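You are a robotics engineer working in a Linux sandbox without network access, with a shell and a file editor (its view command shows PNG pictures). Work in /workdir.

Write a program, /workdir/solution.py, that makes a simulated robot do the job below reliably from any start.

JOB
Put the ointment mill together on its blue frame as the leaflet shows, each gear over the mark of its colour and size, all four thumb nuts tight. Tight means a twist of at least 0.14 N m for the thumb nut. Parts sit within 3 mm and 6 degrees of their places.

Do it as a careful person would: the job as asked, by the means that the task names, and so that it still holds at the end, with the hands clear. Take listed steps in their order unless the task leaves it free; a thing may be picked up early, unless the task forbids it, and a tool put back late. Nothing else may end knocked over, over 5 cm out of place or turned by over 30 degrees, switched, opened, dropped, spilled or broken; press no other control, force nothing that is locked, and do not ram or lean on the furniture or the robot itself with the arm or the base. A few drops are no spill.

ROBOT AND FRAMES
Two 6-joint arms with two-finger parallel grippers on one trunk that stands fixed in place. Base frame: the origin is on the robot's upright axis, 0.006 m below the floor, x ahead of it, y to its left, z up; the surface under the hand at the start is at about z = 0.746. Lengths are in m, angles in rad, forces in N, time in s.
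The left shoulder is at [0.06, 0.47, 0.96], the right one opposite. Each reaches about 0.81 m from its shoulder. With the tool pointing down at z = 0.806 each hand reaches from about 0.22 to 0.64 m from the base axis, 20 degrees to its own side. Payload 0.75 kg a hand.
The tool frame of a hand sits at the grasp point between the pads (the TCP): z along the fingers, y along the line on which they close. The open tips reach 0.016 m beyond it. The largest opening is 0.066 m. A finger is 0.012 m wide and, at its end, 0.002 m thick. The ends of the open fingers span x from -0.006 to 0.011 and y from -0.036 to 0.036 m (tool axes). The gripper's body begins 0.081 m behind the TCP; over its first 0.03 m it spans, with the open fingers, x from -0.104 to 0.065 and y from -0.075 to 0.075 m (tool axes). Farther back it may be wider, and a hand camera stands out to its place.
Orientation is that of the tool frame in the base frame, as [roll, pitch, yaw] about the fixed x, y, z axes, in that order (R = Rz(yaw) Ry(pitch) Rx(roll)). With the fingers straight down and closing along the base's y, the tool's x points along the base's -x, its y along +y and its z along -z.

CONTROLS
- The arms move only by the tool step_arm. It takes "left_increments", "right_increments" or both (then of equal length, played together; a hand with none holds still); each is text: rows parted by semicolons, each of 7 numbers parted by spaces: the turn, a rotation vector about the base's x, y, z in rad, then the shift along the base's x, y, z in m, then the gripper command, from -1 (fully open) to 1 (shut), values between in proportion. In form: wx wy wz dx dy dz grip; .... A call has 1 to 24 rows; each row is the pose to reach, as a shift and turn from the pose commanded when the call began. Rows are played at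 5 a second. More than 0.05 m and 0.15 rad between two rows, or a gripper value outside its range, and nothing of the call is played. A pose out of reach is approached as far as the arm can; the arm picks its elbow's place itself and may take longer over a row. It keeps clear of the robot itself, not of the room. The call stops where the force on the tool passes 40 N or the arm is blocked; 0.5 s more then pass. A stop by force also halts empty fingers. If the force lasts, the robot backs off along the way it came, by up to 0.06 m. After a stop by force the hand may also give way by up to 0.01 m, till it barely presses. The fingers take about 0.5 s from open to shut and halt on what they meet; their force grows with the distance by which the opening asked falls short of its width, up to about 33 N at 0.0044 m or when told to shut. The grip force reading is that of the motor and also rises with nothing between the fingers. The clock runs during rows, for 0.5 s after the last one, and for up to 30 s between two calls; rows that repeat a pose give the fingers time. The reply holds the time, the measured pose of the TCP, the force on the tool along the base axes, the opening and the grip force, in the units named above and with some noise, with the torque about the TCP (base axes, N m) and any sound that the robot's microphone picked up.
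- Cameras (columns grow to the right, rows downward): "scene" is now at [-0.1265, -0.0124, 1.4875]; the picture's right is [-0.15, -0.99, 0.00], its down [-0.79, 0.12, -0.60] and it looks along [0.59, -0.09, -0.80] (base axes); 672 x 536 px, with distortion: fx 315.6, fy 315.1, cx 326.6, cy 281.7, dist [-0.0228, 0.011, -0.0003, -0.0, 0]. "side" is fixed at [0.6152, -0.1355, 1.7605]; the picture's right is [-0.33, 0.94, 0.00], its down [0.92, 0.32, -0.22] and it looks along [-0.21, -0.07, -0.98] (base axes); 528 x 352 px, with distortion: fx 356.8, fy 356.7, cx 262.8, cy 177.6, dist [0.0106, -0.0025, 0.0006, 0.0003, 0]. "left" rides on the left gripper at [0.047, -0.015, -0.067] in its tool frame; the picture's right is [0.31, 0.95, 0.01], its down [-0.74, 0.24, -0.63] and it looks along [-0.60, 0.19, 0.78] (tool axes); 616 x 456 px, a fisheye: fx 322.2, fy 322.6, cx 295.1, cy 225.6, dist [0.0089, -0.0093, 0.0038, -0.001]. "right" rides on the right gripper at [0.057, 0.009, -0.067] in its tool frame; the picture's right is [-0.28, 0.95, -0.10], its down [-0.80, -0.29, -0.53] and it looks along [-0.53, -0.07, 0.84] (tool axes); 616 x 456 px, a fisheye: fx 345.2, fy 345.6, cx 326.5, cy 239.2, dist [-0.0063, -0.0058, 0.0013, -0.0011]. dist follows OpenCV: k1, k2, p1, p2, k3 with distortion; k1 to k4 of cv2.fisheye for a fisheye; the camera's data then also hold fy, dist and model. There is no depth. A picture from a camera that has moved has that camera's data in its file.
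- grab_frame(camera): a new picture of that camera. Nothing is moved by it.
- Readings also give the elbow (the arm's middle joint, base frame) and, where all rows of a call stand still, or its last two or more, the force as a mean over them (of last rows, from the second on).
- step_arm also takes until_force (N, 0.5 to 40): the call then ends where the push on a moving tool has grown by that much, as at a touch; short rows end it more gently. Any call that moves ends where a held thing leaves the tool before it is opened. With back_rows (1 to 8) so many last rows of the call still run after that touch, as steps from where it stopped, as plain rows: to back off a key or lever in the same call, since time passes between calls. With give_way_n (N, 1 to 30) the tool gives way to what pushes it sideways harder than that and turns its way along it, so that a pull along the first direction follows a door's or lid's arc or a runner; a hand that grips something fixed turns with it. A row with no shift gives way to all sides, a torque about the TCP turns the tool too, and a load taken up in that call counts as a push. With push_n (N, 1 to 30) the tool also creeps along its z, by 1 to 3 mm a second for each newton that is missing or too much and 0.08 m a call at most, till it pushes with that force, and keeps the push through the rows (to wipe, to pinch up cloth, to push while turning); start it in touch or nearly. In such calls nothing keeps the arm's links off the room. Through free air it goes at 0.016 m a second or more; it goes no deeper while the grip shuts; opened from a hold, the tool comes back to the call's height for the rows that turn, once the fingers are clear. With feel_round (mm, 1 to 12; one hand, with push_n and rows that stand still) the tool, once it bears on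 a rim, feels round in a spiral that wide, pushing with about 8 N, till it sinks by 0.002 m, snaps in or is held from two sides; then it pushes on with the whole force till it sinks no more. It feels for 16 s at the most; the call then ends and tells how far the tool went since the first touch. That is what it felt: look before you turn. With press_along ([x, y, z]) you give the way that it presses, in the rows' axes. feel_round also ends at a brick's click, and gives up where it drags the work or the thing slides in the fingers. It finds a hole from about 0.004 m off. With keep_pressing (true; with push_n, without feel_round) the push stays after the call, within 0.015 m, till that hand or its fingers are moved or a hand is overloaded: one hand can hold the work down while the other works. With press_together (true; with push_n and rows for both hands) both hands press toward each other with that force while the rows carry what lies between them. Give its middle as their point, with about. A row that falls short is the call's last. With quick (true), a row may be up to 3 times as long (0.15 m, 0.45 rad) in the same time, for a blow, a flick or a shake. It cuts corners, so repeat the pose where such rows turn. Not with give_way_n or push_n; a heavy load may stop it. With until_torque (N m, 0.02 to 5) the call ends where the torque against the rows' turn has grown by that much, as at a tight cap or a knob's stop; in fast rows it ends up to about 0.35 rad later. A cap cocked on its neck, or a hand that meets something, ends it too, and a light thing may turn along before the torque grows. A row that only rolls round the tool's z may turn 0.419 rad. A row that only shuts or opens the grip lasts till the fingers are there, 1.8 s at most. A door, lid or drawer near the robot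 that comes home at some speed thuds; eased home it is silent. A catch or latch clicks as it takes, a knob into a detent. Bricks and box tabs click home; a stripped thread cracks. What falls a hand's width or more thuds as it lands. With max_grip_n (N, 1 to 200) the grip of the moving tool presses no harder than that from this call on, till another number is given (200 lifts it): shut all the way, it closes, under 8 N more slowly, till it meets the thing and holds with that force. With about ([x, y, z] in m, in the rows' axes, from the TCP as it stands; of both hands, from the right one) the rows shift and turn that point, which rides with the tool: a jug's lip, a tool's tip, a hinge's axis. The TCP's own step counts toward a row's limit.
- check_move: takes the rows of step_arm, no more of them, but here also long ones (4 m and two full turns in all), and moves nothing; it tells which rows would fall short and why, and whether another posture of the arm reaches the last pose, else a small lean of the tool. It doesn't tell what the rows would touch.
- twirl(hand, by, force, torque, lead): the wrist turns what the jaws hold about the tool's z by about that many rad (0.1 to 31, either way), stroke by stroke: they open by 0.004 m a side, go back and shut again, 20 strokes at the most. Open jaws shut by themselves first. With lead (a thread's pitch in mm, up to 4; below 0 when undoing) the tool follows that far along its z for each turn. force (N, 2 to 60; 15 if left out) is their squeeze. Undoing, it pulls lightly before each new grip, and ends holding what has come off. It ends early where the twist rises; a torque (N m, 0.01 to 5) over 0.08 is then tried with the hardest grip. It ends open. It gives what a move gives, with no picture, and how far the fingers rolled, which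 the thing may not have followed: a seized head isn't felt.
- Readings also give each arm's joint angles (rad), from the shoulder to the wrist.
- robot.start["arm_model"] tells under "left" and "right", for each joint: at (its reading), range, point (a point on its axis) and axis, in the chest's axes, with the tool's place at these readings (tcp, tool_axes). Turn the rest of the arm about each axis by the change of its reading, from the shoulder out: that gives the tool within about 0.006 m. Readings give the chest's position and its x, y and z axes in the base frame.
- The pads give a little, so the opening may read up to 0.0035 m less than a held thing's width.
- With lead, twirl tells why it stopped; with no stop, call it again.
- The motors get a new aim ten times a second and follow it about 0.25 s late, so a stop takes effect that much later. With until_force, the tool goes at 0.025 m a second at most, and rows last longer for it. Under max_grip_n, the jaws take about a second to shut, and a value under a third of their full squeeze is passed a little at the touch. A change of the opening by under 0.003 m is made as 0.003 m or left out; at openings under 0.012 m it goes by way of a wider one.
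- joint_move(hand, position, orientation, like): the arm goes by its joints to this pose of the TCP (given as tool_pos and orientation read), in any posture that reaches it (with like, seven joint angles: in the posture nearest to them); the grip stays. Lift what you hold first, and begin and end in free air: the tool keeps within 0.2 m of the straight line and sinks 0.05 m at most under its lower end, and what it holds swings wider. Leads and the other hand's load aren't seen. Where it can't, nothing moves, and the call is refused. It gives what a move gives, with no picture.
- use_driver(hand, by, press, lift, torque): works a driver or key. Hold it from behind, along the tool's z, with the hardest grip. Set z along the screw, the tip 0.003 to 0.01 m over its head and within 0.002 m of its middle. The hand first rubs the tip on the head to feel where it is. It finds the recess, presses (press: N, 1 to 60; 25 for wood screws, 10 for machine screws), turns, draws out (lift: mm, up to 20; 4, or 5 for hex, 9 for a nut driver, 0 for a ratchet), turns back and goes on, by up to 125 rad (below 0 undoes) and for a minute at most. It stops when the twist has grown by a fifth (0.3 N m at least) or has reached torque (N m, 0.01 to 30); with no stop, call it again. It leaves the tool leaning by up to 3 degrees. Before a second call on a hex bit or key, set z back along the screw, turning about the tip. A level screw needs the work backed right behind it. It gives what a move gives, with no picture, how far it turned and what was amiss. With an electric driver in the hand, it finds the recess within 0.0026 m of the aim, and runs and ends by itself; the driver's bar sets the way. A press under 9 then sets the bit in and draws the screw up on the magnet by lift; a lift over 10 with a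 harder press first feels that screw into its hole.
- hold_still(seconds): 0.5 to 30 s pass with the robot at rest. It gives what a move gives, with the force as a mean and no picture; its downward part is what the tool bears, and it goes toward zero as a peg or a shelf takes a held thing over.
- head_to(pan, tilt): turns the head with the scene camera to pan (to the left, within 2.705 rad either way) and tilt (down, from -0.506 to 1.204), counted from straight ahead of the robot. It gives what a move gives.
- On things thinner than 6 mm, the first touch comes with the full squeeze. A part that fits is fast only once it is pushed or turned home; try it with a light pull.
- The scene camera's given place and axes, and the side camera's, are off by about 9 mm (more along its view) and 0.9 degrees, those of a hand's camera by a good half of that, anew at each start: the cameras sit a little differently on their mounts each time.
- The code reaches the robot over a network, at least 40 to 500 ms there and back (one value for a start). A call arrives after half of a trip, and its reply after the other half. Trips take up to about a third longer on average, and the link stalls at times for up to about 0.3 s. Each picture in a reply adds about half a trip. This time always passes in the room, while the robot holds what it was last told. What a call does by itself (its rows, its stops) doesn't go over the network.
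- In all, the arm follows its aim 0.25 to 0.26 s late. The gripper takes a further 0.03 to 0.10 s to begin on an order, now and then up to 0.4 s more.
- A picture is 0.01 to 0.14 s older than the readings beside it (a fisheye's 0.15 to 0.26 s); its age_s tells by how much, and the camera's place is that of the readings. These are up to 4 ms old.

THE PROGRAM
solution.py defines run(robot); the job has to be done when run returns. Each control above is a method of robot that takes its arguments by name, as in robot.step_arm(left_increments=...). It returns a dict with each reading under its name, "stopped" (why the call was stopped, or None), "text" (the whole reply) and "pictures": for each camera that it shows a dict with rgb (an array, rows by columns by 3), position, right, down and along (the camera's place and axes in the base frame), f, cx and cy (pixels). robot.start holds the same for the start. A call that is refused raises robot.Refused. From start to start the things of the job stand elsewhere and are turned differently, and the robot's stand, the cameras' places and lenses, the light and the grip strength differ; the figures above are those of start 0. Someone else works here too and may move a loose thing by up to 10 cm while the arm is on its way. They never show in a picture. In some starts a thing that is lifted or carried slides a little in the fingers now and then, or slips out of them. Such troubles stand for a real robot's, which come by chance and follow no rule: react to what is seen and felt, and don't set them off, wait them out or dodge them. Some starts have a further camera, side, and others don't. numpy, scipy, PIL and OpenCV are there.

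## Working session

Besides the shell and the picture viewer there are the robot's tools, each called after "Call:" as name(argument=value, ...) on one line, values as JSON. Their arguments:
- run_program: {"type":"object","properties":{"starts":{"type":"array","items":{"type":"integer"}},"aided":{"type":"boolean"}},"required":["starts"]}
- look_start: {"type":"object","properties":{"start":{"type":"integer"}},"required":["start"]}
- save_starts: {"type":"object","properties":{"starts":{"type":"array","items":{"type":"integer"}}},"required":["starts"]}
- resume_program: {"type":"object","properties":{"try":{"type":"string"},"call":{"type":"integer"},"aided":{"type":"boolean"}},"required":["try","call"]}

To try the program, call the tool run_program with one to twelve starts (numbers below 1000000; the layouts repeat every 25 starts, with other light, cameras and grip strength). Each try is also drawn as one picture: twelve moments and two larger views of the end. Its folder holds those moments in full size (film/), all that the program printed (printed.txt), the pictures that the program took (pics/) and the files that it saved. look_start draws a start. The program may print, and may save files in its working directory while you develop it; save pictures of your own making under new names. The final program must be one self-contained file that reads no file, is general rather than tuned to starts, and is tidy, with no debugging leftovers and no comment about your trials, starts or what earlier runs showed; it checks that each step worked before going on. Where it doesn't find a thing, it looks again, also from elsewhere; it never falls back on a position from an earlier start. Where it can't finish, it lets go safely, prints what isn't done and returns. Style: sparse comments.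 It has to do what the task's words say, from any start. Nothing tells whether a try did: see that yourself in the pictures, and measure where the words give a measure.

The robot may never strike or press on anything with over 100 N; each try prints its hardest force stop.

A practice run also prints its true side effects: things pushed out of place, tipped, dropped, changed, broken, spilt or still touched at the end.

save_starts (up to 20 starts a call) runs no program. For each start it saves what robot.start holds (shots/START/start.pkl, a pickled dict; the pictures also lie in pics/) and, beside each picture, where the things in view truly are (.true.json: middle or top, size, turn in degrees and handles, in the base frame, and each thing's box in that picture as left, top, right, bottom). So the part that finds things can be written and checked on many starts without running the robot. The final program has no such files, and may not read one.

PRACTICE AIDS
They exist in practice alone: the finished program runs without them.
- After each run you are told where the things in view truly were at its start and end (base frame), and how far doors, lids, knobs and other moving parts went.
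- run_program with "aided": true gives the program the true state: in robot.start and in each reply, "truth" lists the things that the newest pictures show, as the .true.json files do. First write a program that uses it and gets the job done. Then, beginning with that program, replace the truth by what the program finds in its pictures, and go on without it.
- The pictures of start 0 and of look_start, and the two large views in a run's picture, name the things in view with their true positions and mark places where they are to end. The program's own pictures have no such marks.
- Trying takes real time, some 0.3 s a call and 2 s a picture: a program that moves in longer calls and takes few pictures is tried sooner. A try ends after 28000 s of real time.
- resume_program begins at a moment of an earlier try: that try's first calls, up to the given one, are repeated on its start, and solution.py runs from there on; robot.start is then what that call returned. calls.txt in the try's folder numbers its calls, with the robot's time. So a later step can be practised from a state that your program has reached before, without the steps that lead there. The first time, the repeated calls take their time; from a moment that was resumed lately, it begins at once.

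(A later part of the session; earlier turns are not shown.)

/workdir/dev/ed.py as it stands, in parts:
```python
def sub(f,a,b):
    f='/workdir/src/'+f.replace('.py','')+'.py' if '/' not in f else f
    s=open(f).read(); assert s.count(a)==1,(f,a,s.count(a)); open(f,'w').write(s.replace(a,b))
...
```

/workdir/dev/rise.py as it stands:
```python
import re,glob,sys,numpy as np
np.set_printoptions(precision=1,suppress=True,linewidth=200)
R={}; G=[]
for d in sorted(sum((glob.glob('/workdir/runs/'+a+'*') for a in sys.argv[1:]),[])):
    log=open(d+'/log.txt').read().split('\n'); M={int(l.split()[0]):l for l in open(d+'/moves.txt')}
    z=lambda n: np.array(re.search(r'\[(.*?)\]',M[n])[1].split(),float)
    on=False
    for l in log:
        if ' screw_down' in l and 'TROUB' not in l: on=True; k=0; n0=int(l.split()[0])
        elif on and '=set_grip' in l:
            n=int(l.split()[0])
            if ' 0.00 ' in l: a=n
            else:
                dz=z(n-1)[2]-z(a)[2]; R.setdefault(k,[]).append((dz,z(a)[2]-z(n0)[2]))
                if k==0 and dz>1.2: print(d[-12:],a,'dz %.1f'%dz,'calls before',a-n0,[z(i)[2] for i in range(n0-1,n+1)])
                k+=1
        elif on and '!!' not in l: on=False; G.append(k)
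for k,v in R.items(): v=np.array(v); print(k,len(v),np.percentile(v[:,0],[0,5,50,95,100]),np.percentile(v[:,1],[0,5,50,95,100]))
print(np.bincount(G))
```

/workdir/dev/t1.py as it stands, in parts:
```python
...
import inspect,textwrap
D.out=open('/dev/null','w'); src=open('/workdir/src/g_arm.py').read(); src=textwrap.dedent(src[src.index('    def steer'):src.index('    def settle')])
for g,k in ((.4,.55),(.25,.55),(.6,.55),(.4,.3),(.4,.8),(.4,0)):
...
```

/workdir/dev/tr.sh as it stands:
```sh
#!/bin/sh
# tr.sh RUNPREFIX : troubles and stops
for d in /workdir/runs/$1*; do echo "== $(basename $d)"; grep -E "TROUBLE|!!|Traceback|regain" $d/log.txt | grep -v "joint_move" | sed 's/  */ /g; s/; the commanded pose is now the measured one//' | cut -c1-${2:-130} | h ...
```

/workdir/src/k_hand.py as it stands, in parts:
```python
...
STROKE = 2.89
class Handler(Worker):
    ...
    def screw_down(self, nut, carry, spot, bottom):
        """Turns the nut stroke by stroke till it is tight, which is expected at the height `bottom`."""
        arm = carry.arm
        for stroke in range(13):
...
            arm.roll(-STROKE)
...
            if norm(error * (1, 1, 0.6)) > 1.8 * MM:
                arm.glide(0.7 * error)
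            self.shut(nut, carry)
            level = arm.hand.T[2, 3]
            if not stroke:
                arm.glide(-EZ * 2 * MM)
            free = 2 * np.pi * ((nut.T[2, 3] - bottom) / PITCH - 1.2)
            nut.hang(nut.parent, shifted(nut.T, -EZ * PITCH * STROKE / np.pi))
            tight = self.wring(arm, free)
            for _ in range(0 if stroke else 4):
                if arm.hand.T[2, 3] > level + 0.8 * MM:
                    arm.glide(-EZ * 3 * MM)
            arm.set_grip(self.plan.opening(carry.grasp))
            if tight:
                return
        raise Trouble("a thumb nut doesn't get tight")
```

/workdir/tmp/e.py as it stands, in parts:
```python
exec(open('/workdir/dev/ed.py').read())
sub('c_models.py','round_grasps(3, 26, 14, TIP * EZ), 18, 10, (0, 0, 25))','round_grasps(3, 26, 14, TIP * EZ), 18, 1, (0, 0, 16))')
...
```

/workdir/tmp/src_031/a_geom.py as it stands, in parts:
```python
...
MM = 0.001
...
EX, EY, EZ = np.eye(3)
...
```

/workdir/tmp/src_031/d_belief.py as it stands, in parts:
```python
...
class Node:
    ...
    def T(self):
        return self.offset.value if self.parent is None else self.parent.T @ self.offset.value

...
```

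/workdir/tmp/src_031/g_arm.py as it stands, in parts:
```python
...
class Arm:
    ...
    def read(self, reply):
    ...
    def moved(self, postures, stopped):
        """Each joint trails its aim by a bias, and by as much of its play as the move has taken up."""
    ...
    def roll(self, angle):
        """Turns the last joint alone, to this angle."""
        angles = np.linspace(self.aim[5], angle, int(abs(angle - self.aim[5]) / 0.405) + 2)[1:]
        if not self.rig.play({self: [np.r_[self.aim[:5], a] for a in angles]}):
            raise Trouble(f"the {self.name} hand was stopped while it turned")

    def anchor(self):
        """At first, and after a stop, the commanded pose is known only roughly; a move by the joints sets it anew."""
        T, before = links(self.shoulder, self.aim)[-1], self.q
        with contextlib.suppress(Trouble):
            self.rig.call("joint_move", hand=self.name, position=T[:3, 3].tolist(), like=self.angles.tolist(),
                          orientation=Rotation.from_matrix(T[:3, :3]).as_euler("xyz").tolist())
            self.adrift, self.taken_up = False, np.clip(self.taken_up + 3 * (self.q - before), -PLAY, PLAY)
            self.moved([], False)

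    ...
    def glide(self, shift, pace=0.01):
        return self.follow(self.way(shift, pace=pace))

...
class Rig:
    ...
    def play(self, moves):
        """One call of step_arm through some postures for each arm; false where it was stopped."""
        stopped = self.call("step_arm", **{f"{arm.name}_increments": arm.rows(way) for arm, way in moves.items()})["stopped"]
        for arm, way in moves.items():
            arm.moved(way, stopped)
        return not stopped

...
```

```bash
cd /workdir && python3 - <<'EOF'
exec(open('dev/ed.py').read())
sub('k_hand','''            arm.roll(-STROKE)
            error = spot - EZ * min(stroke, 5) * 0.8 * MM - arm.hand.T[:3, 3]
            # Until the nut has caught its thread, a rising hand would take it off the stud.
            error[2] = error[2] if stroke else min(error[2], 0)
''','''            goal = spot - EZ * min(stroke, 5) * 0.8 * MM
            # A raised hand goes on rising as it rolls, and would take a nut that hasn't caught its thread off the stud.
            if stroke and goal[2] > arm.hand.T[2, 3] + 3 * MM:
                arm.glide(0.7 * EZ * (goal - arm.hand.T[:3, 3]))
            arm.roll(-STROKE)
            error = np.minimum(goal - arm.hand.T[:3, 3], (1, 1, 0))
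''')
EOF
sed -n '/def screw_down/,$p' src/k_hand.py; awk '$1>=725 && $1<=760' runs/031_start236/log.txt | grep -v "=track thumb nut 0\.[0-5]" | cut -c1-180 | head -24; dev/mv.sh 031_start236 730 738 | cut -c1-160
```

```text
    def screw_down(self, nut, carry, spot, bottom):
        """Turns the nut stroke by stroke till it is tight, which is expected at the height `bottom`."""
        arm = carry.arm
        for stroke in range(13):
            goal = spot - EZ * min(stroke, 5) * 0.8 * MM
            # A raised hand goes on rising as it rolls, and would take a nut that hasn't caught its thread off the stud.
            if stroke and goal[2] > arm.hand.T[2, 3] + 3 * MM:
                arm.glide(0.7 * EZ * (goal - arm.hand.T[:3, 3]))
            arm.roll(-STROKE)
            error = np.minimum(goal - arm.hand.T[:3, 3], (1, 1, 0))
            if norm(error * (1, 1, 0.6)) > 1.8 * MM:
                arm.glide(0.7 * error)
            self.shut(nut, carry)
            level = arm.hand.T[2, 3]
            if not stroke:
                arm.glide(-EZ * 2 * MM)
            free = 2 * np.pi * ((nut.T[2, 3] - bottom) / PITCH - 1.2)
            nut.hang(nut.parent, shifted(nut.T, -EZ * PITCH * STROKE / np.pi))
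            tight = self.wring(arm, free)
            for _ in range(0 if stroke else 4):
                if arm.hand.T[2, 3] > level + 0.8 * MM:
                    arm.glide(-EZ * 3 * MM)
            arm.set_grip(self.plan.opening(carry.grasp))
            if tight:
                return
        raise Trouble("a thumb nut doesn't get tight")


 725  1141    =travel right [325.9 122.2 800.3]@70 [-4.  -5.9  1.9 -2.7  0.8  0. ]
 727  1142     =track thumb nut 0.73 ['0.79/68', 'p1.00', '0.45/86', 'p1.00'] moved [-0.2  0.1  0.6  0.1 -0.   0. ] 
 728  1144    =settle True 1 [ 0.4  0.3  0.3 -0.9 -0.2 -0.2] b [ -7 -38  18  16 -36 -15] q3 0.88
 730  1145     =track thumb nut 0.74 ['0.80/72', 'p1.00', '0.42/80', 'p1.00'] moved [-0.2 -0.3  0.3  0.  -0.   0. ] 
 733  1148    =settle True 3 [ 0.1  1.2  1.  -0.7  0.4  0. ] b [ -6 -37  20  18 -29 -16] q3 0.88
 734  1150    =settle False 1 [-0.2 -1.7 -1.8 -1.5  0.5 -0.3] b [ -6 -37  20  22 -33 -21] q3 0.88
 735  1151    =settle True 1 [-0.1 -0.5 -1.4 -1.3  0.4 -0. ] b [ -6 -39  23  23 -37 -23] q3 0.87
 735  1151    =settle True 0 [-0.1 -0.5 -1.4 -1.3  0.4 -0. ] b [ -6 -39  23  23 -37 -23] q3 0.87
 736  1152   =set_grip right 0.00 0.00
 736  1152   TROUBLE pick the thumb nut is not where it was
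 736  1152 recover the thumb nut is not where it was
 736  1152  let_go left
 736  1152  let_go right
 737  1153   =set_grip right 33.53 34.00
 738  1155  regain thumb nut
 738  1155   search_table thumb nut
 739  1160     =travel right [ 330. -450. 1060.]@0 [ 3.3  4.6 -3.9 -0.2  2.   0.3]
 740  1163    =travel left [313.4 154.4 923.7]@-30 [-3.7  3.2  3.3  1.   0.7 -0.4]
 743  1168    =travel left [163.1 203.  937.1]@-112 [0.2 1.2 0.3 1.  0.2 0.1]
 746  1175    =travel left [318.1 290.9 952.1]@7 [-5.7  1.6 -1.2  0.4  0.9 -0.2]
 748  1176    =track thumb nut 0.88 ['0.91/205', 'p1.00'] moved [ 0.3 -0.2  0.1  0.   0.  -0. ] 
 748  1176    =track thumb nut 0.87 ['0.90/208', 'p1.00'] moved [ 0.4 -0.2  0.1  0.   0.  -0. ] 
 748  1176     =track thumb nut 0.88 ['0.90/198', 'p1.00', '0.46/257', 'p1.00'] moved [-0.9 -1.   0.1  0.   0.   0. ] 
 748  1176     =track thumb nut 0.86 ['0.89/169', 'p1.00', '0.47/142', 'p1.00'] moved [ 5.4 -0.5  0.1  0.   0.  -0. ] 
731  r [338.9 116. 777.3] F[-1.3 -2. 3.9] tz0.06 q6 -0.07 o40.0/0 d[-1.5 3. 0.4 -0. -0.4 -6.8 -197.9]
732  r [338.8 115.8 775.7] F[-1.4 -2.2 3.3] tz0.06 q6 -0.07 o40.0/0 d[-6.4 7.9 2.2 -1.1 -0.9 -1.5 -197.9]
733  r [337. 115.5 775.3] F[1.9 3.4 -2.] tz-0.03 q6 -0.08 o40.0/0 d[9.1 -1. 1.3 0.2 1.5 8.3 -197.9]
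734  r [336.7 112.6 761.4] F[-6.4 -12.2 3.] tz-0.03 q6 -0.07 o40.0/0 d[-10.1 2. -1. -0.2 -1.9 -19.9 -197.9]
735  r [336.9 113.7 752.8] F[-7.8 -13.3 4.8] tz0.11 q6 -0.08 o40.0/0 d[6.2 -2.6 -0.4 0.2 0.8 -8.2 -197.9]
736  r [337.3 113.8 753.] F[-6.7 -12.3 5.] tz0.08 q6 -0.09 o0.0/21 d[0. 0. 0. 0. 0. 0. 1000.]
737  r [337.7 114.2 753.2] F[-2.7 -7.5 3.7] tz0.00 q6 -0.08 o34.0/0 d[0. 0. 0. 0. 0. 0. -16.]
738  r [339.5 114.6 786.4] F[5.1 10.9 -7.2] tz-0.07 q6 -0.05 o34.0/0 d[-0.5 -2.8 1.7 -0.2 4.5 53. -16.]
```

```bash
cd /workdir && grep -nE "=settle|!!|joint_move|TROUBLE|fit_in|pick " runs/031_start236/log.txt | awk '{ if ($0 ~ /=settle/) { n++; if (n%9==0) print } else print }' | sed -E 's/=settle.* b /b /' | cut -c1-150 | head -70; grep -c joint_move runs/031_start236/moves.txt; grep joint_move runs/031_start236/moves.txt | cut -c1-80
```

```text
169:  60   109    pick thumb nut <left c0.1 lean10 drop0>
200: 101   189      b [  0 -19  -9  -1   0   1] q3 0.88
229: 135   239    b [ -1 -17 -12   2  -1   1] q3 1.49
241: 158   274  pick drive roller <left c0.5 lean24 drop0>
253: 175   298  fit_in drive roller (0,31,82,0)
255: 177   304    !! step_arm stopped in row 4 (left hand): the force on the tool passed its limit at 40 N (the readings are from after the stop); the
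262: 187   325    b [  3 -20  25 -44 -17  22] q3 0.82
991: 211   347  pick feed roller <left c6.0 lean30 drop14>
1003: 226   381  fit_in feed roller (0,68,82,0)
1004: 227   384    !! step_arm stopped in row 7 (left hand): the held thing left the tool; the commanded pose is now the measured one
1005: 227   384    TROUBLE travel the feed roller is not where it was
2294: 240   406   pick feed roller <left c6.7 lean119 drop12>
2301: 248   446     b [  3 -20  -2   3  -5   0] q3 1.06
3570: 277   490   pick feed roller <left c6.6 lean51 drop0>
3585: 300   557    b [  2 -23 -11  16   5  -6] q3 1.70
4304: 309   567  pick feed roller <left c5.5 lean31 drop14>
4316: 323   600  fit_in feed roller (0,68,82,0)
4347: 359   649      b [ -2 -19  -8   1   1  -3] q3 1.12
5072: 371   664  pick outlet roller <left c2.5 lean30 drop8>
5084: 388   698  fit_in outlet roller (0,-6,82,0)
5091: 399   716    b [  0 -34 -10  12  -5  -8] q3 0.81
5108: 421   736  pick pot <left c2.2 lean0 drop0>
5120: 435   754  fit_in pot (0,-87.4000,12,0)
5144: 466   799  pick chute <right c0.4 lean11 drop0>
5149: 472   818    b [ 10 -31  -5 -25  -4  29] q3 1.82
5157: 482   828  fit_in chute (0,-43,12,0)
5182: 514   871  pick guard <right c0.0 lean0 drop0>
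5189: 523   887    b [ -4 -38  16   3 -26  -4] q3 1.22
5194: 529   893  fit_in guard (-87,31,12,180)
5219: 561   940  pick guard <right c0.0 lean0 drop0>
5228: 577   959    b [ -3 -39  20   4 -26  -4] q3 0.91
5231: 581   963  fit_in guard (87,31,12,0)
5256: 608   995  pick clamp bar <right c1.1 lean0 drop0>
5268: 626  1016  fit_in clamp bar (-62,31,112,0)
5279: 642  1042    b [  4 -42  15 -14 -19   9] q3 1.01
5293: 661  1061  pick clamp bar <right c1.2 lean8 drop0>
5305: 684  1088  fit_in clamp bar (62,31,112,0)
5318: 705  1114    b [  4 -36   9 -19 -16  20] q3 1.63
5335: 723  1132  pick thumb nut <right c0.6 lean30 drop0>
5347: 736  1152   TROUBLE pick the thumb nut is not where it was
5411: 748  1176  pick thumb nut <right c1.0 lean30 drop0>
5419: 764  1211    b [  0 -17 -34   6  42  -9] q3 0.67
5424: 768  1216  fit_in thumb nut (62,100,130.8000,0)
5463: 818  1284  b [ -3 -36  13   5 -25  -5] q3 1.31
5489: 869  1366  pick thumb nut <left c0.2 lean20 drop0>
5493: 872  1372     TROUBLE sight the thumb nut is not where it was
5553: 883  1395  pick thumb nut <left c0.3 lean20 drop0>
5565: 897  1421  fit_in thumb nut (-62,100,130.8000,0)
5590: 931  1468  b [ -7 -47  30  11 -31  -8] q3 0.69
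5617: 989  1558  pick thumb nut <left c0.7 lean30 drop0>
5629:1003  1574  fit_in thumb nut (62,-38,130.8000,0)
5637:1015  1601    b [ -1 -20 -11   2  -4   1] q3 0.66
5664:1074  1673  b [ -9 -34  13  13 -19 -16] q3 1.74
5687:1135  1764  pick thumb nut <left c0.0 lean0 drop0>
5699:1152  1783  fit_in thumb nut (-62,-38,130.8000,0)
5726:1191  1841  b [ -4 -41  22   8 -29  -6] q3 1.24
5751:1244  1925  pick hopper <right c0.1 lean0 drop0>
5763:1259  1943  fit_in hopper (0,49.5000,105.7000,0)
5773:1275  1966    b [-10 -33   6  19 -12 -12] q3 1.25
4
2 joint_move l [ 331.   450.3 1061.2] F[ 5.  -0.7  3.3] tz0.00 q6 0.07 o66.0/0
4 joint_move r [ 330.2 -450.3 1061.8] F[ 4.  -0.3  4.2] tz-0.02 q6 0.07 o66.0/0
213 joint_move l [504.  190.4 856.9] F[-2.3  0.9  1. ] tz0.16 q6 -1.67 o64.8/0
231 joint_move l [393.9 252.5 982.7] F[ 6.5 -5.8  2.5] tz-0.06 q6 0.06 o65.9/0
```

```bash
cd /workdir && cat > dev/stopb.py <<'EOF'
import re,glob,sys,numpy as np
np.set_printoptions(precision=0,suppress=True,linewidth=200)
for d in sorted(sum((glob.glob('/workdir/runs/'+a+'*') for a in sys.argv[1:]),[])):
    try: log=open(d+'/log.txt').read().split('\n'); M={int(l.split()[0]):l for l in open(d+'/moves.txt')}
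    except Exception: continue
    B={'l':[],'r':[]}; S=[]
    for l in log:
        if '=settle' in l and ' b [' in l:
            n=int(l.split()[0]); m=re.search(r' ([lr]) \[',M.get(n,''))
            if m: B[m[1]].append((n,np.array(re.search(r' b \[(.*?)\]',l)[1].split(),float)))
        elif '!! step_arm stopped' in l: S.append((int(l.split()[0]),re.search(r'\((\w+) hand',l)[1][0] if 'hand)' in l else '?','left' if 'left the tool' in l else 'force' if 'force on' in l else l[30:90]))
    for n,h,why in S:
        o='r' if h=='l' else 'l'; both=len(re.findall(r' [lr] \[',M[n]))
        after=[b for k,b in B[o] if k>n][:15]; before=[b for k,b in B[o] if k<n][-15:]
        if after: print(d[-12:],n,h,why,'hands',both,'other before',np.median(before,0)[[1,2,4]] if before else '-','after',np.median(after,0)[[1,2,4]])
EOF
python3 dev/stopb.py 027 028 029 030 031; grep -h "!! step_arm stopped" runs/031_start236/log.txt | cut -c1-420
```

```text
027_start203 197 l force hands 2 other before [-20.  -5.  -2.] after [-17.  -7.   0.]
027_start204 170 r force hands 2 other before [-18. -10.   0.] after [-20.  -8.  -2.]
027_start206 597 r left hands 1 other before [-17.  -9.  -2.] after [-28.   6.  -8.]
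027_start208 116 l force hands 1 other before [-19.  -7.  -2.] after [-28.  -1.  -4.]
027_start209 235 l force hands 2 other before [-17.  -8.   1.] after [-21.  -6.  -4.]
027_start209 278 l force hands 2 other before [-17.  -8.   0.] after [-21.  -8.  -2.]
027_start209 281 l force hands 2 other before [-17.  -8.   0.] after [-21.  -8.  -2.]
027_start209 285 l force hands 2 other before [-17.  -8.   0.] after [-21.  -8.  -2.]
027_start210 238 l force hands 2 other before [-16.  -5.  -1.] after [-17.  -5.  -1.]
028_start211 180 l force hands 1 other before [-17. -14.   1.] after [-34.   3.  -7.]
028_start214 110 l force hands 2 other before [-22.  -3.  -4.] after [-15.  -5.  -3.]
028_start214 124 l ed in row 6 (left hand): the arm was blocked; the commanded  hands 2 other before [-22.  -3.  -4.] after [-15.  -5.  -3.]
028_start217 165 l force hands 2 other before [-18.  -8.   0.] after [-18.  -7.  -1.]
028_start229 257 l force hands 1 other before [-20.  -6.  -2.] after [-30.  -4.   1.]
028_start229 572 r left hands 1 other before [-18.  -8.  -2.] after [-10. -12.   3.]
028_start229 627 r force hands 1 other before [-18.  -8.  -2.] after [-10. -12.   3.]
028_start229 904 l force hands 1 other before [-22.  -8.   0.] after [  0.   8. -22.]
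028_start229 905 l force hands 1 other before [-22.  -8.   0.] after [  0.   8. -22.]
028_start229 906 l left hands 1 other before [-22.  -8.   0.] after [  0.   8. -22.]
028_start229 1030 l force hands 1 other before [-22.  -8.   0.] after [  0.   8. -22.]
028_start229 1138 l force hands 1 other before [-22.  -8.   0.] after [  0.   8. -22.]
028_start229 1262 l force hands 1 other before [-22.  -8.   0.] after [  0.   8. -22.]
029_start225 280 l force hands 2 other before [-16.  -4.  -1.] after [-20.  -7.  -1.]
030_start226 179 l force hands 2 other before [-18.  -6.  -3.] after [-19.  -4.  -3.]
030_start226 183 l force hands 2 other before [-18.  -6.  -3.] after [-19.  -4.  -3.]
030_start228 226 l force hands 2 other before [-14. -17.   0.] after [-16.  -6.  -1.]
030_start228 691 r left hands 1 other before [-21.  -6.  -2.] after [-26.  -3.  -4.]
031_start234 245 l force hands 2 other before [-17.  -9.   1.] after [-14.  -5.  -2.]
031_start234 288 l force hands 2 other before [-17.  -9.   0.] after [-14.  -4.  -3.]
031_start235 264 l force hands 2 other before [-16.  -8.   0.] after [-14.  -5.   1.]
031_start236 177 l force hands 1 other before [-17. -12.  -1.] after [-37.   8. -19.]
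031_start236 227 l left hands 1 other before [-17. -12.  -1.] after [-37.   8. -19.]
031_start239 119 l force hands 2 other before [-16. -14.   0.] after [-19.  -4.  -3.]
 177   304    !! step_arm stopped in row 4 (left hand): the force on the tool passed its limit at 40 N (the readings are from after the stop); the commanded pose is now the measured one
 227   384    !! step_arm stopped in row 7 (left hand): the held thing left the tool; the commanded pose is now the measured one
```

```bash
cd /workdir && python3 - <<'EOF'
exec(open('dev/ed.py').read())
s=open('src/g_arm.py').read()
if 'moves.get(arm' not in s:
    sub('g_arm','''        for arm, way in moves.items():
            arm.moved(way, stopped)
''','''        for arm in self.arms if stopped else moves:
            arm.moved(moves.get(arm, []), stopped)
''')
    sub('g_arm','At first, and after a stop, the commanded pose is known only roughly; a move by the joints sets it anew.','At first, and after a stop of either arm, the commanded pose is known only roughly; this sets it anew.')
EOF
cat src/*.py > tmp/all.py && python3 -m pyflakes tmp/all.py; (timeout 400 python3 dev/fake.py "[7]" > tmp/f1.txt 2>&1 &); timeout 400 python3 dev/fake.py "[0]" | tail -4; sleep 10; tail -3 tmp/f1.txt; rm -rf tmp/src_032; cp -r src tmp/src_032; dev/mk.sh s1; df -h /workdir | tail -1
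```

```text
0 [6, 6] [ 305. -120.  746.]@-90 ['pot'] [306.1 -88.3 746. ]@-89 [-62.2  19.8] gap 26 [] sim 937 cpu 52
7 [6, 6] [305. -90. 748.]@-90 ['pot'] [304.7 -90.8 748. ]@-90 [-64.5  19.5] gap 55 [] sim 816 cpu 45
/dev/vda        252G   19G   63G  24% /
python3.13: No module named pyflakes
```

```bash
cd /workdir && grep -c "moves.get(arm" solution.py; grep -c hole_contrast solution.py; diff -r src tmp/src_032 && echo same; ls runs | tail -3
```

```text
1
2
same
031_start239
031_start240
031_start241
```

Call:
run_program(starts=[242,243,244,245,246,247,248,249])

```text
start 242: the program ran to its end; ended at 1778 s after 1305 calls; force stops 6, the hardest at 40 N; side effects: none; picture: runs/032_start242/film.png
truly, at the start (base frame, m): mill frame middle [0.507, -0.092, 0.806], turned -100.0 degrees; drive roller middle [0.623, 0.149, 0.779], turned -105.0 degrees; feed roller middle [0.506, 0.186, 0.779], turned -104.0 degrees; outlet roller middle [0.562, 0.156, 0.781], turned -104.0 degrees; clamp bar middle [0.549, -0.235, 0.75], turned -94.0 degrees; gear guard middle [0.608, -0.359, 0.8], turned -98.0 degrees; clamp bar middle [0.541, -0.292, 0.75], turned -102.0 degrees; gear guard middle [0.562, -0.41, 0.8], turned 60.0 degrees; hopper middle [0.385, -0.37, 0.761], turned -63.0 degrees; outlet chute middle [0.401, -0.245, 0.776], turned 9.0 degrees; catch pot middle [0.302, -0.006, 0.756], turned -65.0 degrees; thumb nut middle [0.271, 0.101, 0.748], turned -162.0 degrees; thumb nut middle [0.337, 0.137, 0.748], turned -155.0 degrees; thumb nut middle [0.348, 0.187, 0.748], turned 144.0 degrees; thumb nut middle [0.418, 0.108, 0.748], turned 161.0 degrees; roller cradle middle [0.563, 0.164, 0.754], turned -104.0 degrees
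truly, at the end (base frame, m): mill frame middle [0.305, -0.038, 0.806], turned -94.0 degrees; drive roller middle [0.336, -0.041, 0.825], turned -94.0 degrees; feed roller middle [0.372, -0.035, 0.824], turned -94.0 degrees; outlet roller middle [0.299, -0.045, 0.827], turned -93.0 degrees; clamp bar middle [0.34, 0.022, 0.861], turned -94.0 degrees; gear guard middle [0.33, -0.127, 0.812], turned -93.0 degrees; clamp bar middle [0.332, -0.101, 0.861], turned -94.0 degrees; gear guard middle [0.341, 0.045, 0.812], turned 86.0 degrees; hopper middle [0.354, -0.04, 0.866], turned 86.0 degrees; outlet chute middle [0.257, -0.036, 0.788], turned -94.0 degrees; catch pot middle [0.219, -0.032, 0.767], turned 42.0 degrees; thumb nut middle [0.264, -0.097, 0.871], turned -131.0 degrees; thumb nut middle [0.4, -0.106, 0.871], turned -69.0 degrees; thumb nut middle [0.408, 0.017, 0.871], turned 110.0 degrees; thumb nut middle [0.271, 0.025, 0.871], turned 123.0 degrees; epidermis block middle [0.415, -0.491, 0.748], turned -94.0 degrees
The mill is together and its four thumb nuts are tight.
calls 1305 wall 2604 cpu 212 MB 507

start 243: the program ran to its end; ended at 1800 s after 1152 calls; force stops 0; side effects: none; picture: runs/032_start243/film.png
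truly, at the start (base frame, m): mill frame middle [0.506, -0.061, 0.802], turned -84.0 degrees; drive roller middle [0.629, 0.16, 0.776], turned -103.0 degrees; feed roller middle [0.515, 0.193, 0.776], turned -103.0 degrees; outlet roller middle [0.569, 0.166, 0.778], turned -103.0 degrees; clamp bar middle [0.597, -0.192, 0.748], turned -71.0 degrees; gear guard middle [0.572, -0.306, 0.796], turned -84.0 degrees; clamp bar middle [0.58, -0.255, 0.748], turned -88.0 degrees; gear guard middle [0.647, -0.364, 0.796], turned 97.0 degrees; hopper middle [0.352, -0.345, 0.758], turned -105.0 degrees; outlet chute middle [0.324, -0.169, 0.773], turned -6.0 degrees; catch pot middle [0.417, 0.111, 0.753], turned -68.0 degrees; thumb nut middle [0.317, 0.238, 0.745], turned 164.0 degrees; thumb nut middle [0.445, 0.259, 0.745], turned -161.0 degrees; thumb nut middle [0.298, 0.049, 0.745], turned -160.0 degrees; thumb nut middle [0.367, 0.16, 0.745], turned 156.0 degrees; roller cradle middle [0.571, 0.173, 0.752], turned -103.0 degrees
truly, at the end (base frame, m): mill frame middle [0.304, -0.09, 0.802], turned -89.0 degrees; drive roller middle [0.333, -0.091, 0.82], turned -89.0 degrees; feed roller middle [0.368, -0.082, 0.819], turned -89.0 degrees; outlet roller middle [0.298, -0.097, 0.822], turned -89.0 degrees; clamp bar middle [0.335, -0.149, 0.855], turned -89.0 degrees; gear guard middle [0.333, -0.007, 0.807], turned 91.0 degrees; clamp bar middle [0.332, -0.03, 0.855], turned -89.0 degrees; gear guard middle [0.334, -0.173, 0.807], turned -89.0 degrees; hopper middle [0.351, -0.089, 0.859], turned -89.0 degrees; outlet chute middle [0.257, -0.091, 0.784], turned -90.0 degrees; catch pot middle [0.22, -0.092, 0.765], turned 160.0 degrees; thumb nut middle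 [0.267, -0.032, 0.864], turned 12.0 degrees; thumb nut middle [0.4, -0.148, 0.864], turned -168.0 degrees; thumb nut middle [0.398, -0.03, 0.864], turned 104.0 degrees; thumb nut middle [0.268, -0.15, 0.864], turned -158.0 degrees; epidermis block middle [0.459, -0.424, 0.746], turned -144.0 degrees
The mill is together and its four thumb nuts are tight.
calls 1152 wall 2677 cpu 216 MB 512

start 244: the program ran to its end; ended at 1994 s after 1242 calls; force stops 0; side effects: none; picture: runs/032_start244/film.png
truly, at the start (base frame, m): mill frame middle [0.491, -0.111, 0.803], turned -87.0 degrees; drive roller middle [0.641, 0.099, 0.777], turned -101.0 degrees; feed roller middle [0.522, 0.13, 0.776], turned -101.0 degrees; outlet roller middle [0.579, 0.104, 0.779], turned -101.0 degrees; clamp bar middle [0.599, -0.272, 0.747], turned -100.0 degrees; gear guard middle [0.613, -0.371, 0.797], turned -94.0 degrees; clamp bar middle [0.562, -0.329, 0.747], turned -90.0 degrees; gear guard middle [0.601, -0.448, 0.797], turned 74.0 degrees; hopper middle [0.415, -0.386, 0.758], turned -111.0 degrees; outlet chute middle [0.381, -0.286, 0.773], turned 8.0 degrees; catch pot middle [0.291, -0.086, 0.753], turned -90.0 degrees; thumb nut middle [0.343, 0.078, 0.745], turned 132.0 degrees; thumb nut middle [0.386, 0.194, 0.745], turned 160.0 degrees; thumb nut middle [0.294, 0.129, 0.745], turned 159.0 degrees; thumb nut middle [0.439, 0.057, 0.745], turned -167.0 degrees; roller cradle middle [0.581, 0.111, 0.751], turned -101.0 degrees
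truly, at the end (base frame, m): mill frame middle [0.31, -0.093, 0.803], turned -89.0 degrees; drive roller middle [0.34, -0.094, 0.822], turned -89.0 degrees; feed roller middle [0.378, -0.086, 0.822], turned -89.0 degrees; outlet roller middle [0.304, -0.101, 0.824], turned -89.0 degrees; clamp bar middle [0.342, -0.154, 0.859], turned -89.0 degrees; gear guard middle [0.342, -0.179, 0.809], turned -89.0 degrees; clamp bar middle [0.34, -0.031, 0.859], turned -89.0 degrees; gear guard middle [0.34, -0.007, 0.809], turned 91.0 degrees; hopper middle [0.36, -0.092, 0.863], turned -89.0 degrees; outlet chute middle [0.262, -0.094, 0.785], turned -89.0 degrees; catch pot middle [0.223, -0.093, 0.765], turned 41.0 degrees; thumb nut middle [0.409, -0.031, 0.869], turned 65.0 degrees; thumb nut middle [0.273, -0.155, 0.869], turned -150.0 degrees; thumb nut middle [0.41, -0.154, 0.869], turned 41.0 degrees; thumb nut middle [0.272, -0.032, 0.869], turned 115.0 degrees; epidermis block middle [0.415, -0.506, 0.746], turned -82.0 degrees
The mill is together and its four thumb nuts are tight.
calls 1242 wall 2838 cpu 206 MB 508

start 245: the program ran to its end; ended at 1762 s after 1196 calls; force stops 0; side effects: none; picture: runs/032_start245/film.png
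truly, at the start (base frame, m): mill frame middle [0.524, -0.063, 0.804], turned -86.0 degrees; drive roller middle [0.661, 0.157, 0.778], turned -82.0 degrees; feed roller middle [0.543, 0.147, 0.778], turned -82.0 degrees; outlet roller middle [0.603, 0.141, 0.78], turned -82.0 degrees; clamp bar middle [0.585, -0.23, 0.75], turned -79.0 degrees; gear guard middle [0.584, -0.351, 0.798], turned -77.0 degrees; clamp bar middle [0.586, -0.281, 0.75], turned -67.0 degrees; gear guard middle [0.639, -0.392, 0.798], turned 92.0 degrees; hopper middle [0.316, -0.203, 0.76], turned -73.0 degrees; outlet chute middle [0.455, -0.222, 0.775], turned -13.0 degrees; catch pot middle [0.33, 0.017, 0.756], turned -85.0 degrees; thumb nut middle [0.357, 0.194, 0.748], turned -178.0 degrees; thumb nut middle [0.444, 0.227, 0.748], turned -163.0 degrees; thumb nut middle [0.337, 0.091, 0.748], turned -168.0 degrees; thumb nut middle [0.421, 0.139, 0.748], turned 172.0 degrees; epidermis block middle [0.424, -0.442, 0.749], turned -111.0 degrees
truly, at the end (base frame, m): mill frame middle [0.303, -0.04, 0.804], turned -88.0 degrees; drive roller middle [0.333, -0.04, 0.822], turned -88.0 degrees; feed roller middle [0.367, -0.03, 0.822], turned -88.0 degrees; outlet roller middle [0.298, -0.048, 0.824], turned -88.0 degrees; clamp bar middle [0.335, -0.097, 0.857], turned -88.0 degrees; gear guard middle [0.336, -0.121, 0.809], turned -88.0 degrees; clamp bar middle [0.33, 0.021, 0.857], turned -88.0 degrees; gear guard middle [0.33, 0.044, 0.809], turned 92.0 degrees; hopper middle [0.35, -0.037, 0.861], turned -88.0 degrees; outlet chute middle [0.256, -0.042, 0.787], turned -88.0 degrees; catch pot middle [0.22, -0.043, 0.767], turned 147.0 degrees; thumb nut middle [0.4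, -0.095, 0.867], turned -10.0 degrees; thumb nut middle [0.264, 0.018, 0.867], turned -164.0 degrees; thumb nut middle [0.269, -0.1, 0.867], turned -137.0 degrees; thumb nut middle [0.396, 0.023, 0.867], turned 179.0 degrees; epidermis block middle [0.424, -0.442, 0.749], turned -111.0 degrees
The mill is together and its four thumb nuts are tight.
calls 1196 wall 2625 cpu 206 MB 507

start 246: the program ran to its end; ended at 1722 s after 1143 calls; force stops 0; side effects: none; picture: runs/032_start246/film.png
truly, at the start (base frame, m): mill frame middle [0.488, -0.035, 0.803], turned -96.0 degrees; drive roller middle [0.609, 0.159, 0.778], turned -97.0 degrees; feed roller middle [0.494, 0.179, 0.777], turned -97.0 degrees; outlet roller middle [0.55, 0.158, 0.779], turned -97.0 degrees; clamp bar middle [0.528, -0.198, 0.75], turned -75.0 degrees; gear guard middle [0.569, -0.288, 0.797], turned -84.0 degrees; clamp bar middle [0.536, -0.25, 0.75], turned -81.0 degrees; gear guard middle [0.509, -0.354, 0.797], turned 106.0 degrees; hopper middle [0.377, -0.279, 0.76], turned -88.0 degrees; outlet chute middle [0.303, -0.048, 0.774], turned 21.0 degrees; catch pot middle [0.318, 0.061, 0.755], turned -106.0 degrees; thumb nut middle [0.347, 0.245, 0.747], turned 144.0 degrees; thumb nut middle [0.351, 0.195, 0.747], turned 169.0 degrees; thumb nut middle [0.305, 0.176, 0.747], turned 162.0 degrees; thumb nut middle [0.409, 0.155, 0.747], turned -174.0 degrees; roller cradle middle [0.551, 0.165, 0.754], turned -97.0 degrees
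truly, at the end (base frame, m): mill frame middle [0.306, -0.034, 0.803], turned -91.0 degrees; drive roller middle [0.335, -0.036, 0.821], turned -91.0 degrees; feed roller middle [0.37, -0.028, 0.821], turned -91.0 degrees; outlet roller middle [0.3, -0.041, 0.823], turned -91.0 degrees; clamp bar middle [0.337, 0.024, 0.856], turned -91.0 degrees; gear guard middle [0.334, -0.117, 0.808], turned -91.0 degrees; clamp bar middle [0.335, -0.093, 0.856], turned -91.0 degrees; gear guard middle [0.337, 0.047, 0.808], turned 89.0 degrees; hopper middle [0.354, -0.035, 0.86], turned -91.0 degrees; outlet chute middle [0.26, -0.033, 0.786], turned -91.0 degrees; catch pot middle [0.224, -0.034, 0.766], turned 124.0 degrees; thumb nut middle [0.4, -0.094, 0.865], turned -81.0 degrees; thumb nut middle [0.269, -0.092, 0.865], turned 58.0 degrees; thumb nut middle [0.271, 0.025, 0.865], turned 93.0 degrees; thumb nut middle [0.401, 0.023, 0.865], turned 106.0 degrees; epidermis block middle [0.36, -0.421, 0.748], turned -51.0 degrees
The mill is together and its four thumb nuts are tight.
calls 1143 wall 2622 cpu 204 MB 505

start 247: the program ran to its end; ended at 1874 s after 1141 calls; force stops 0; side effects: none; picture: runs/032_start247/film.png
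truly, at the start (base frame, m): mill frame middle [0.471, -0.08, 0.809], turned -90.0 degrees; drive roller middle [0.65, 0.142, 0.784], turned -101.0 degrees; feed roller middle [0.537, 0.171, 0.784], turned -101.0 degrees; outlet roller middle [0.591, 0.146, 0.786], turned -101.0 degrees; clamp bar middle [0.59, -0.246, 0.757], turned -83.0 degrees; gear guard middle [0.556, -0.365, 0.803], turned -92.0 degrees; clamp bar middle [0.552, -0.309, 0.757], turned -91.0 degrees; gear guard middle [0.587, -0.415, 0.803], turned 79.0 degrees; hopper middle [0.387, -0.363, 0.766], turned -118.0 degrees; outlet chute middle [0.411, -0.24, 0.781], turned -17.0 degrees; catch pot middle [0.386, 0.079, 0.762], turned -90.0 degrees; thumb nut middle [0.349, 0.198, 0.754], turned 157.0 degrees; thumb nut middle [0.436, 0.218, 0.754], turned 169.0 degrees; thumb nut middle [0.44, 0.121, 0.754], turned -161.0 degrees; thumb nut middle [0.401, 0.184, 0.754], turned 158.0 degrees; roller cradle middle [0.593, 0.153, 0.76], turned -101.0 degrees
truly, at the end (base frame, m): mill frame middle [0.304, -0.088, 0.809], turned -89.0 degrees; drive roller middle [0.332, -0.089, 0.827], turned -89.0 degrees; feed roller middle [0.367, -0.08, 0.827], turned -89.0 degrees; outlet roller middle [0.298, -0.094, 0.829], turned -89.0 degrees; clamp bar middle [0.334, -0.145, 0.861], turned -90.0 degrees; gear guard middle [0.334, -0.169, 0.814], turned -89.0 degrees; clamp bar middle [0.332, -0.03, 0.861], turned -89.0 degrees; gear guard middle [0.332, -0.007, 0.814], turned 91.0 degrees; hopper middle [0.35, -0.087, 0.865], turned 91.0 degrees; outlet chute middle [0.258, -0.089, 0.792], turned -90.0 degrees; catch pot middle [0.222, -0.09, 0.773], turned 140.0 degrees; thumb nut middle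 [0.268, -0.031, 0.87], turned -118.0 degrees; thumb nut middle [0.398, -0.145, 0.87], turned 53.0 degrees; thumb nut middle [0.269, -0.146, 0.87], turned 115.0 degrees; thumb nut middle [0.396, -0.029, 0.87], turned 15.0 degrees; epidermis block middle [0.382, -0.492, 0.757], turned -127.0 degrees
The mill is together and its four thumb nuts are tight.
calls 1141 wall 2704 cpu 209 MB 486

start 248: the program ran to its end; ended at 1649 s after 1165 calls; force stops 0; side effects: none; picture: runs/032_start248/film.png
truly, at the start (base frame, m): mill frame middle [0.528, 0.018, 0.796], turned -97.0 degrees; drive roller middle [0.655, 0.234, 0.77], turned -96.0 degrees; feed roller middle [0.54, 0.252, 0.77], turned -95.0 degrees; outlet roller middle [0.597, 0.233, 0.772], turned -95.0 degrees; clamp bar middle [0.581, -0.139, 0.742], turned -99.0 degrees; gear guard middle [0.621, -0.243, 0.789], turned -105.0 degrees; clamp bar middle [0.59, -0.189, 0.742], turned -103.0 degrees; gear guard middle [0.571, -0.32, 0.789], turned 76.0 degrees; hopper middle [0.307, -0.224, 0.752], turned -96.0 degrees; outlet chute middle [0.416, -0.13, 0.767], turned -11.0 degrees; catch pot middle [0.375, 0.066, 0.748], turned -97.0 degrees; thumb nut middle [0.459, 0.193, 0.74], turned 173.0 degrees; thumb nut middle [0.375, 0.198, 0.74], turned 151.0 degrees; thumb nut middle [0.331, 0.156, 0.74], turned 166.0 degrees; thumb nut middle [0.486, 0.261, 0.74], turned -135.0 degrees; epidermis block middle [0.42, -0.367, 0.741], turned -84.0 degrees
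truly, at the end (base frame, m): mill frame middle [0.328, 0.0, 0.796], turned -85.0 degrees; drive roller middle [0.357, 0.001, 0.813], turned -85.0 degrees; feed roller middle [0.391, 0.013, 0.813], turned -85.0 degrees; outlet roller middle [0.323, -0.009, 0.815], turned -85.0 degrees; clamp bar middle [0.352, 0.061, 0.848], turned -85.0 degrees; gear guard middle [0.364, -0.079, 0.801], turned -85.0 degrees; clamp bar middle [0.362, -0.055, 0.848], turned -85.0 degrees; gear guard middle [0.351, 0.083, 0.801], turned 95.0 degrees; hopper middle [0.374, 0.005, 0.852], turned -85.0 degrees; outlet chute middle [0.282, -0.005, 0.778], turned -85.0 degrees; catch pot middle [0.246, -0.008, 0.759], turned 136.0 degrees; thumb nut middle [0.427, -0.051, 0.857], turned 35.0 degrees; thumb nut middle [0.297, -0.062, 0.857], turned -30.0 degrees; thumb nut middle [0.287, 0.055, 0.857], turned -114.0 degrees; thumb nut middle [0.417, 0.066, 0.857], turned 44.0 degrees; fat block middle [0.413, -0.474, 0.748], turned -89.0 degrees
The mill is together and its four thumb nuts are tight.
calls 1165 wall 2480 cpu 207 MB 511

start 249: the program ran to its end; ended at 1700 s after 1220 calls; force stops 1, the hardest at 40 N; side effects: none; picture: runs/032_start249/film.png
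truly, at the start (base frame, m): mill frame middle [0.52, -0.096, 0.794], turned -95.0 degrees; drive roller middle [0.687, 0.115, 0.768], turned -94.0 degrees; feed roller middle [0.569, 0.13, 0.768], turned -94.0 degrees; outlet roller middle [0.628, 0.112, 0.77], turned -94.0 degrees; clamp bar middle [0.582, -0.271, 0.74], turned -98.0 degrees; gear guard middle [0.527, -0.373, 0.788], turned -94.0 degrees; clamp bar middle [0.481, -0.32, 0.74], turned -79.0 degrees; gear guard middle [0.614, -0.421, 0.788], turned 107.0 degrees; hopper middle [0.323, -0.264, 0.75], turned -63.0 degrees; outlet chute middle [0.332, -0.123, 0.765], turned -12.0 degrees; catch pot middle [0.326, 0.025, 0.745], turned -107.0 degrees; thumb nut middle [0.408, 0.1, 0.738], turned -169.0 degrees; thumb nut middle [0.348, 0.169, 0.738], turned -160.0 degrees; thumb nut middle [0.32, 0.09, 0.738], turned 145.0 degrees; thumb nut middle [0.448, 0.116, 0.738], turned 162.0 degrees; roller cradle middle [0.628, 0.119, 0.744], turned -94.0 degrees
truly, at the end (base frame, m): mill frame middle [0.301, -0.052, 0.794], turned -90.0 degrees; drive roller middle [0.331, -0.053, 0.813], turned -90.0 degrees; feed roller middle [0.366, -0.045, 0.812], turned -90.0 degrees; outlet roller middle [0.295, -0.06, 0.814], turned -90.0 degrees; clamp bar middle [0.331, -0.112, 0.848], turned -91.0 degrees; gear guard middle [0.331, -0.135, 0.8], turned -90.0 degrees; clamp bar middle [0.331, 0.007, 0.848], turned -91.0 degrees; gear guard middle [0.332, 0.031, 0.8], turned 90.0 degrees; hopper middle [0.349, -0.052, 0.852], turned -90.0 degrees; outlet chute middle [0.254, -0.052, 0.777], turned -90.0 degrees; catch pot middle [0.218, -0.053, 0.757], turned 124.0 degrees; thumb nut middle [0.397, 0.007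, 0.857], turned 60.0 degrees; thumb nut middle [0.397, -0.112, 0.857], turned -145.0 degrees; thumb nut middle [0.264, -0.112, 0.857], turned 34.0 degrees; thumb nut middle [0.265, 0.007, 0.857], turned -25.0 degrees; epidermis block middle [0.383, -0.496, 0.739], turned -56.0 degrees
The mill is together and its four thumb nuts are tight.
calls 1220 wall 2583 cpu 199 MB 471
```

```bash
cd /workdir && dev/tr.sh 032 150 14; python3 dev/stopb.py 032; python3 dev/rise.py 032 | tail -10; cat dev/twists.py | head -20
```

```text
== 032_start242
 169 274 !! step_arm stopped in row 7 (left hand): the force on the tool passed its limit at 40 N (the readings are from after the stop)
 172 281 !! step_arm stopped in row 6 (left hand): the force on the tool passed its limit at 40 N (the readings are from after the stop)
 176 288 !! step_arm stopped in row 5 (left hand): the force on the tool passed its limit at 40 N (the readings are from after the stop)
 222 344 !! step_arm stopped in row 6 (left hand): the force on the tool passed its limit at 40 N (the readings are from after the stop)
 225 349 !! step_arm stopped in row 6 (left hand): the force on the tool passed its limit at 40 N (the readings are from after the stop)
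 320 453 !! step_arm stopped in row 4 (left hand): the force on the tool passed its limit at 40 N (the readings are from after the stop)
 331 466 TROUBLE bring_frame the frame doesn't come into reach
== 032_start243
== 032_start244
== 032_start245
== 032_start246
== 032_start247
 739 1187 TROUBLE sight the thumb nut is not where it was
 739 1187 regain thumb nut
== 032_start248
== 032_start249
 207 320 !! step_arm stopped in row 7 (left hand): the force on the tool passed its limit at 40 N (the readings are from after the stop)
032_start242 169 l force hands 2 other before [-15. -10.   0.] after [-14.  -5.  -1.]
032_start242 172 l force hands 2 other before [-15. -10.   0.] after [-14.  -5.  -1.]
032_start242 176 l force hands 2 other before [-15. -10.   0.] after [-14.  -5.  -1.]
032_start242 222 l force hands 2 other before [-15.  -8.   1.] after [-14.  -5.  -1.]
032_start242 225 l force hands 2 other before [-15.  -8.   1.] after [-14.  -5.  -1.]
032_start242 320 l force hands 2 other before [-14.  -5.  -1.] after [-18.  -5.   0.]
032_start249 207 l force hands 2 other before [-17.  -8.   0.] after [-17. -10.  -1.]
0 32 [-1.1 -1.  -0.7 -0.5 -0.4] [-4.7 -1.6 -0.1  0.6  3.3]
1 32 [-1.3 -1.2 -0.6 -0.4 -0.3] [-3.7 -3.2 -1.   1.1  1.9]
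2 32 [-1.2 -0.9 -0.6 -0.3 -0.1] [-4.7 -3.7 -1.7 -0.3  0. ]
3 32 [-1.  -0.9 -0.6 -0.3 -0.1] [-6.  -4.2 -2.1 -0.5  0.1]
4 32 [-1.2 -1.1 -0.6 -0.2  0.2] [-5.  -4.3 -2.5 -0.7  0.3]
5 32 [-1.  -0.9 -0.4 -0.1  0. ] [-7.2 -5.9 -2.8 -1.7 -0.3]
6 24 [-1.  -1.  -0.4  0.3  0.3] [-8.4 -6.5 -2.6  0.2  0.6]
7 16 [-0.5 -0.5 -0.3  0.   0. ] [-9.  -6.6 -3.  -1.3 -0.6]
[ 0  0  0  0  0  0  8  8 16]
import re,sys,glob,numpy as np
for d in sorted(glob.glob('/workdir/runs/%s_start*'%sys.argv[1])):
    M={int(l.split()[0]):l for l in open(d+'/moves.txt')}; Lg=open(d+'/log.txt').read().split('\n')
    for i,l in enumerate(Lg):
        if ' screw_down' in l and 'TROUBLE' not in l:
            a=int(l.split()[0]); G=[]
            for m in Lg[i+1:]:
                if '=set_grip' not in m: break
                G.append(int(m.split()[0]))
            S=[[tuple(map(float,re.search(r'tz(\S+) q6 (\S+) o(\S+)/(\S+)',M[n]).groups())) for n in range(x+1,y)] for x,y in zip(G[::2],G[1::2])]
            free=[t[0] for s in S[:-1] for t in s]+[t[0] for t in S[-1][:-9]]
            print(d[18:],a,'F%d'%S[-1][-1][3],'free %.2f+-%.2f'%(np.mean(free),np.std(free)),' '.join('%d:%d'%(round(abs(t[1]-S[-1][-1][1])*-100),round(t[0]*100)) for t in S[-1][-9:]))
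```

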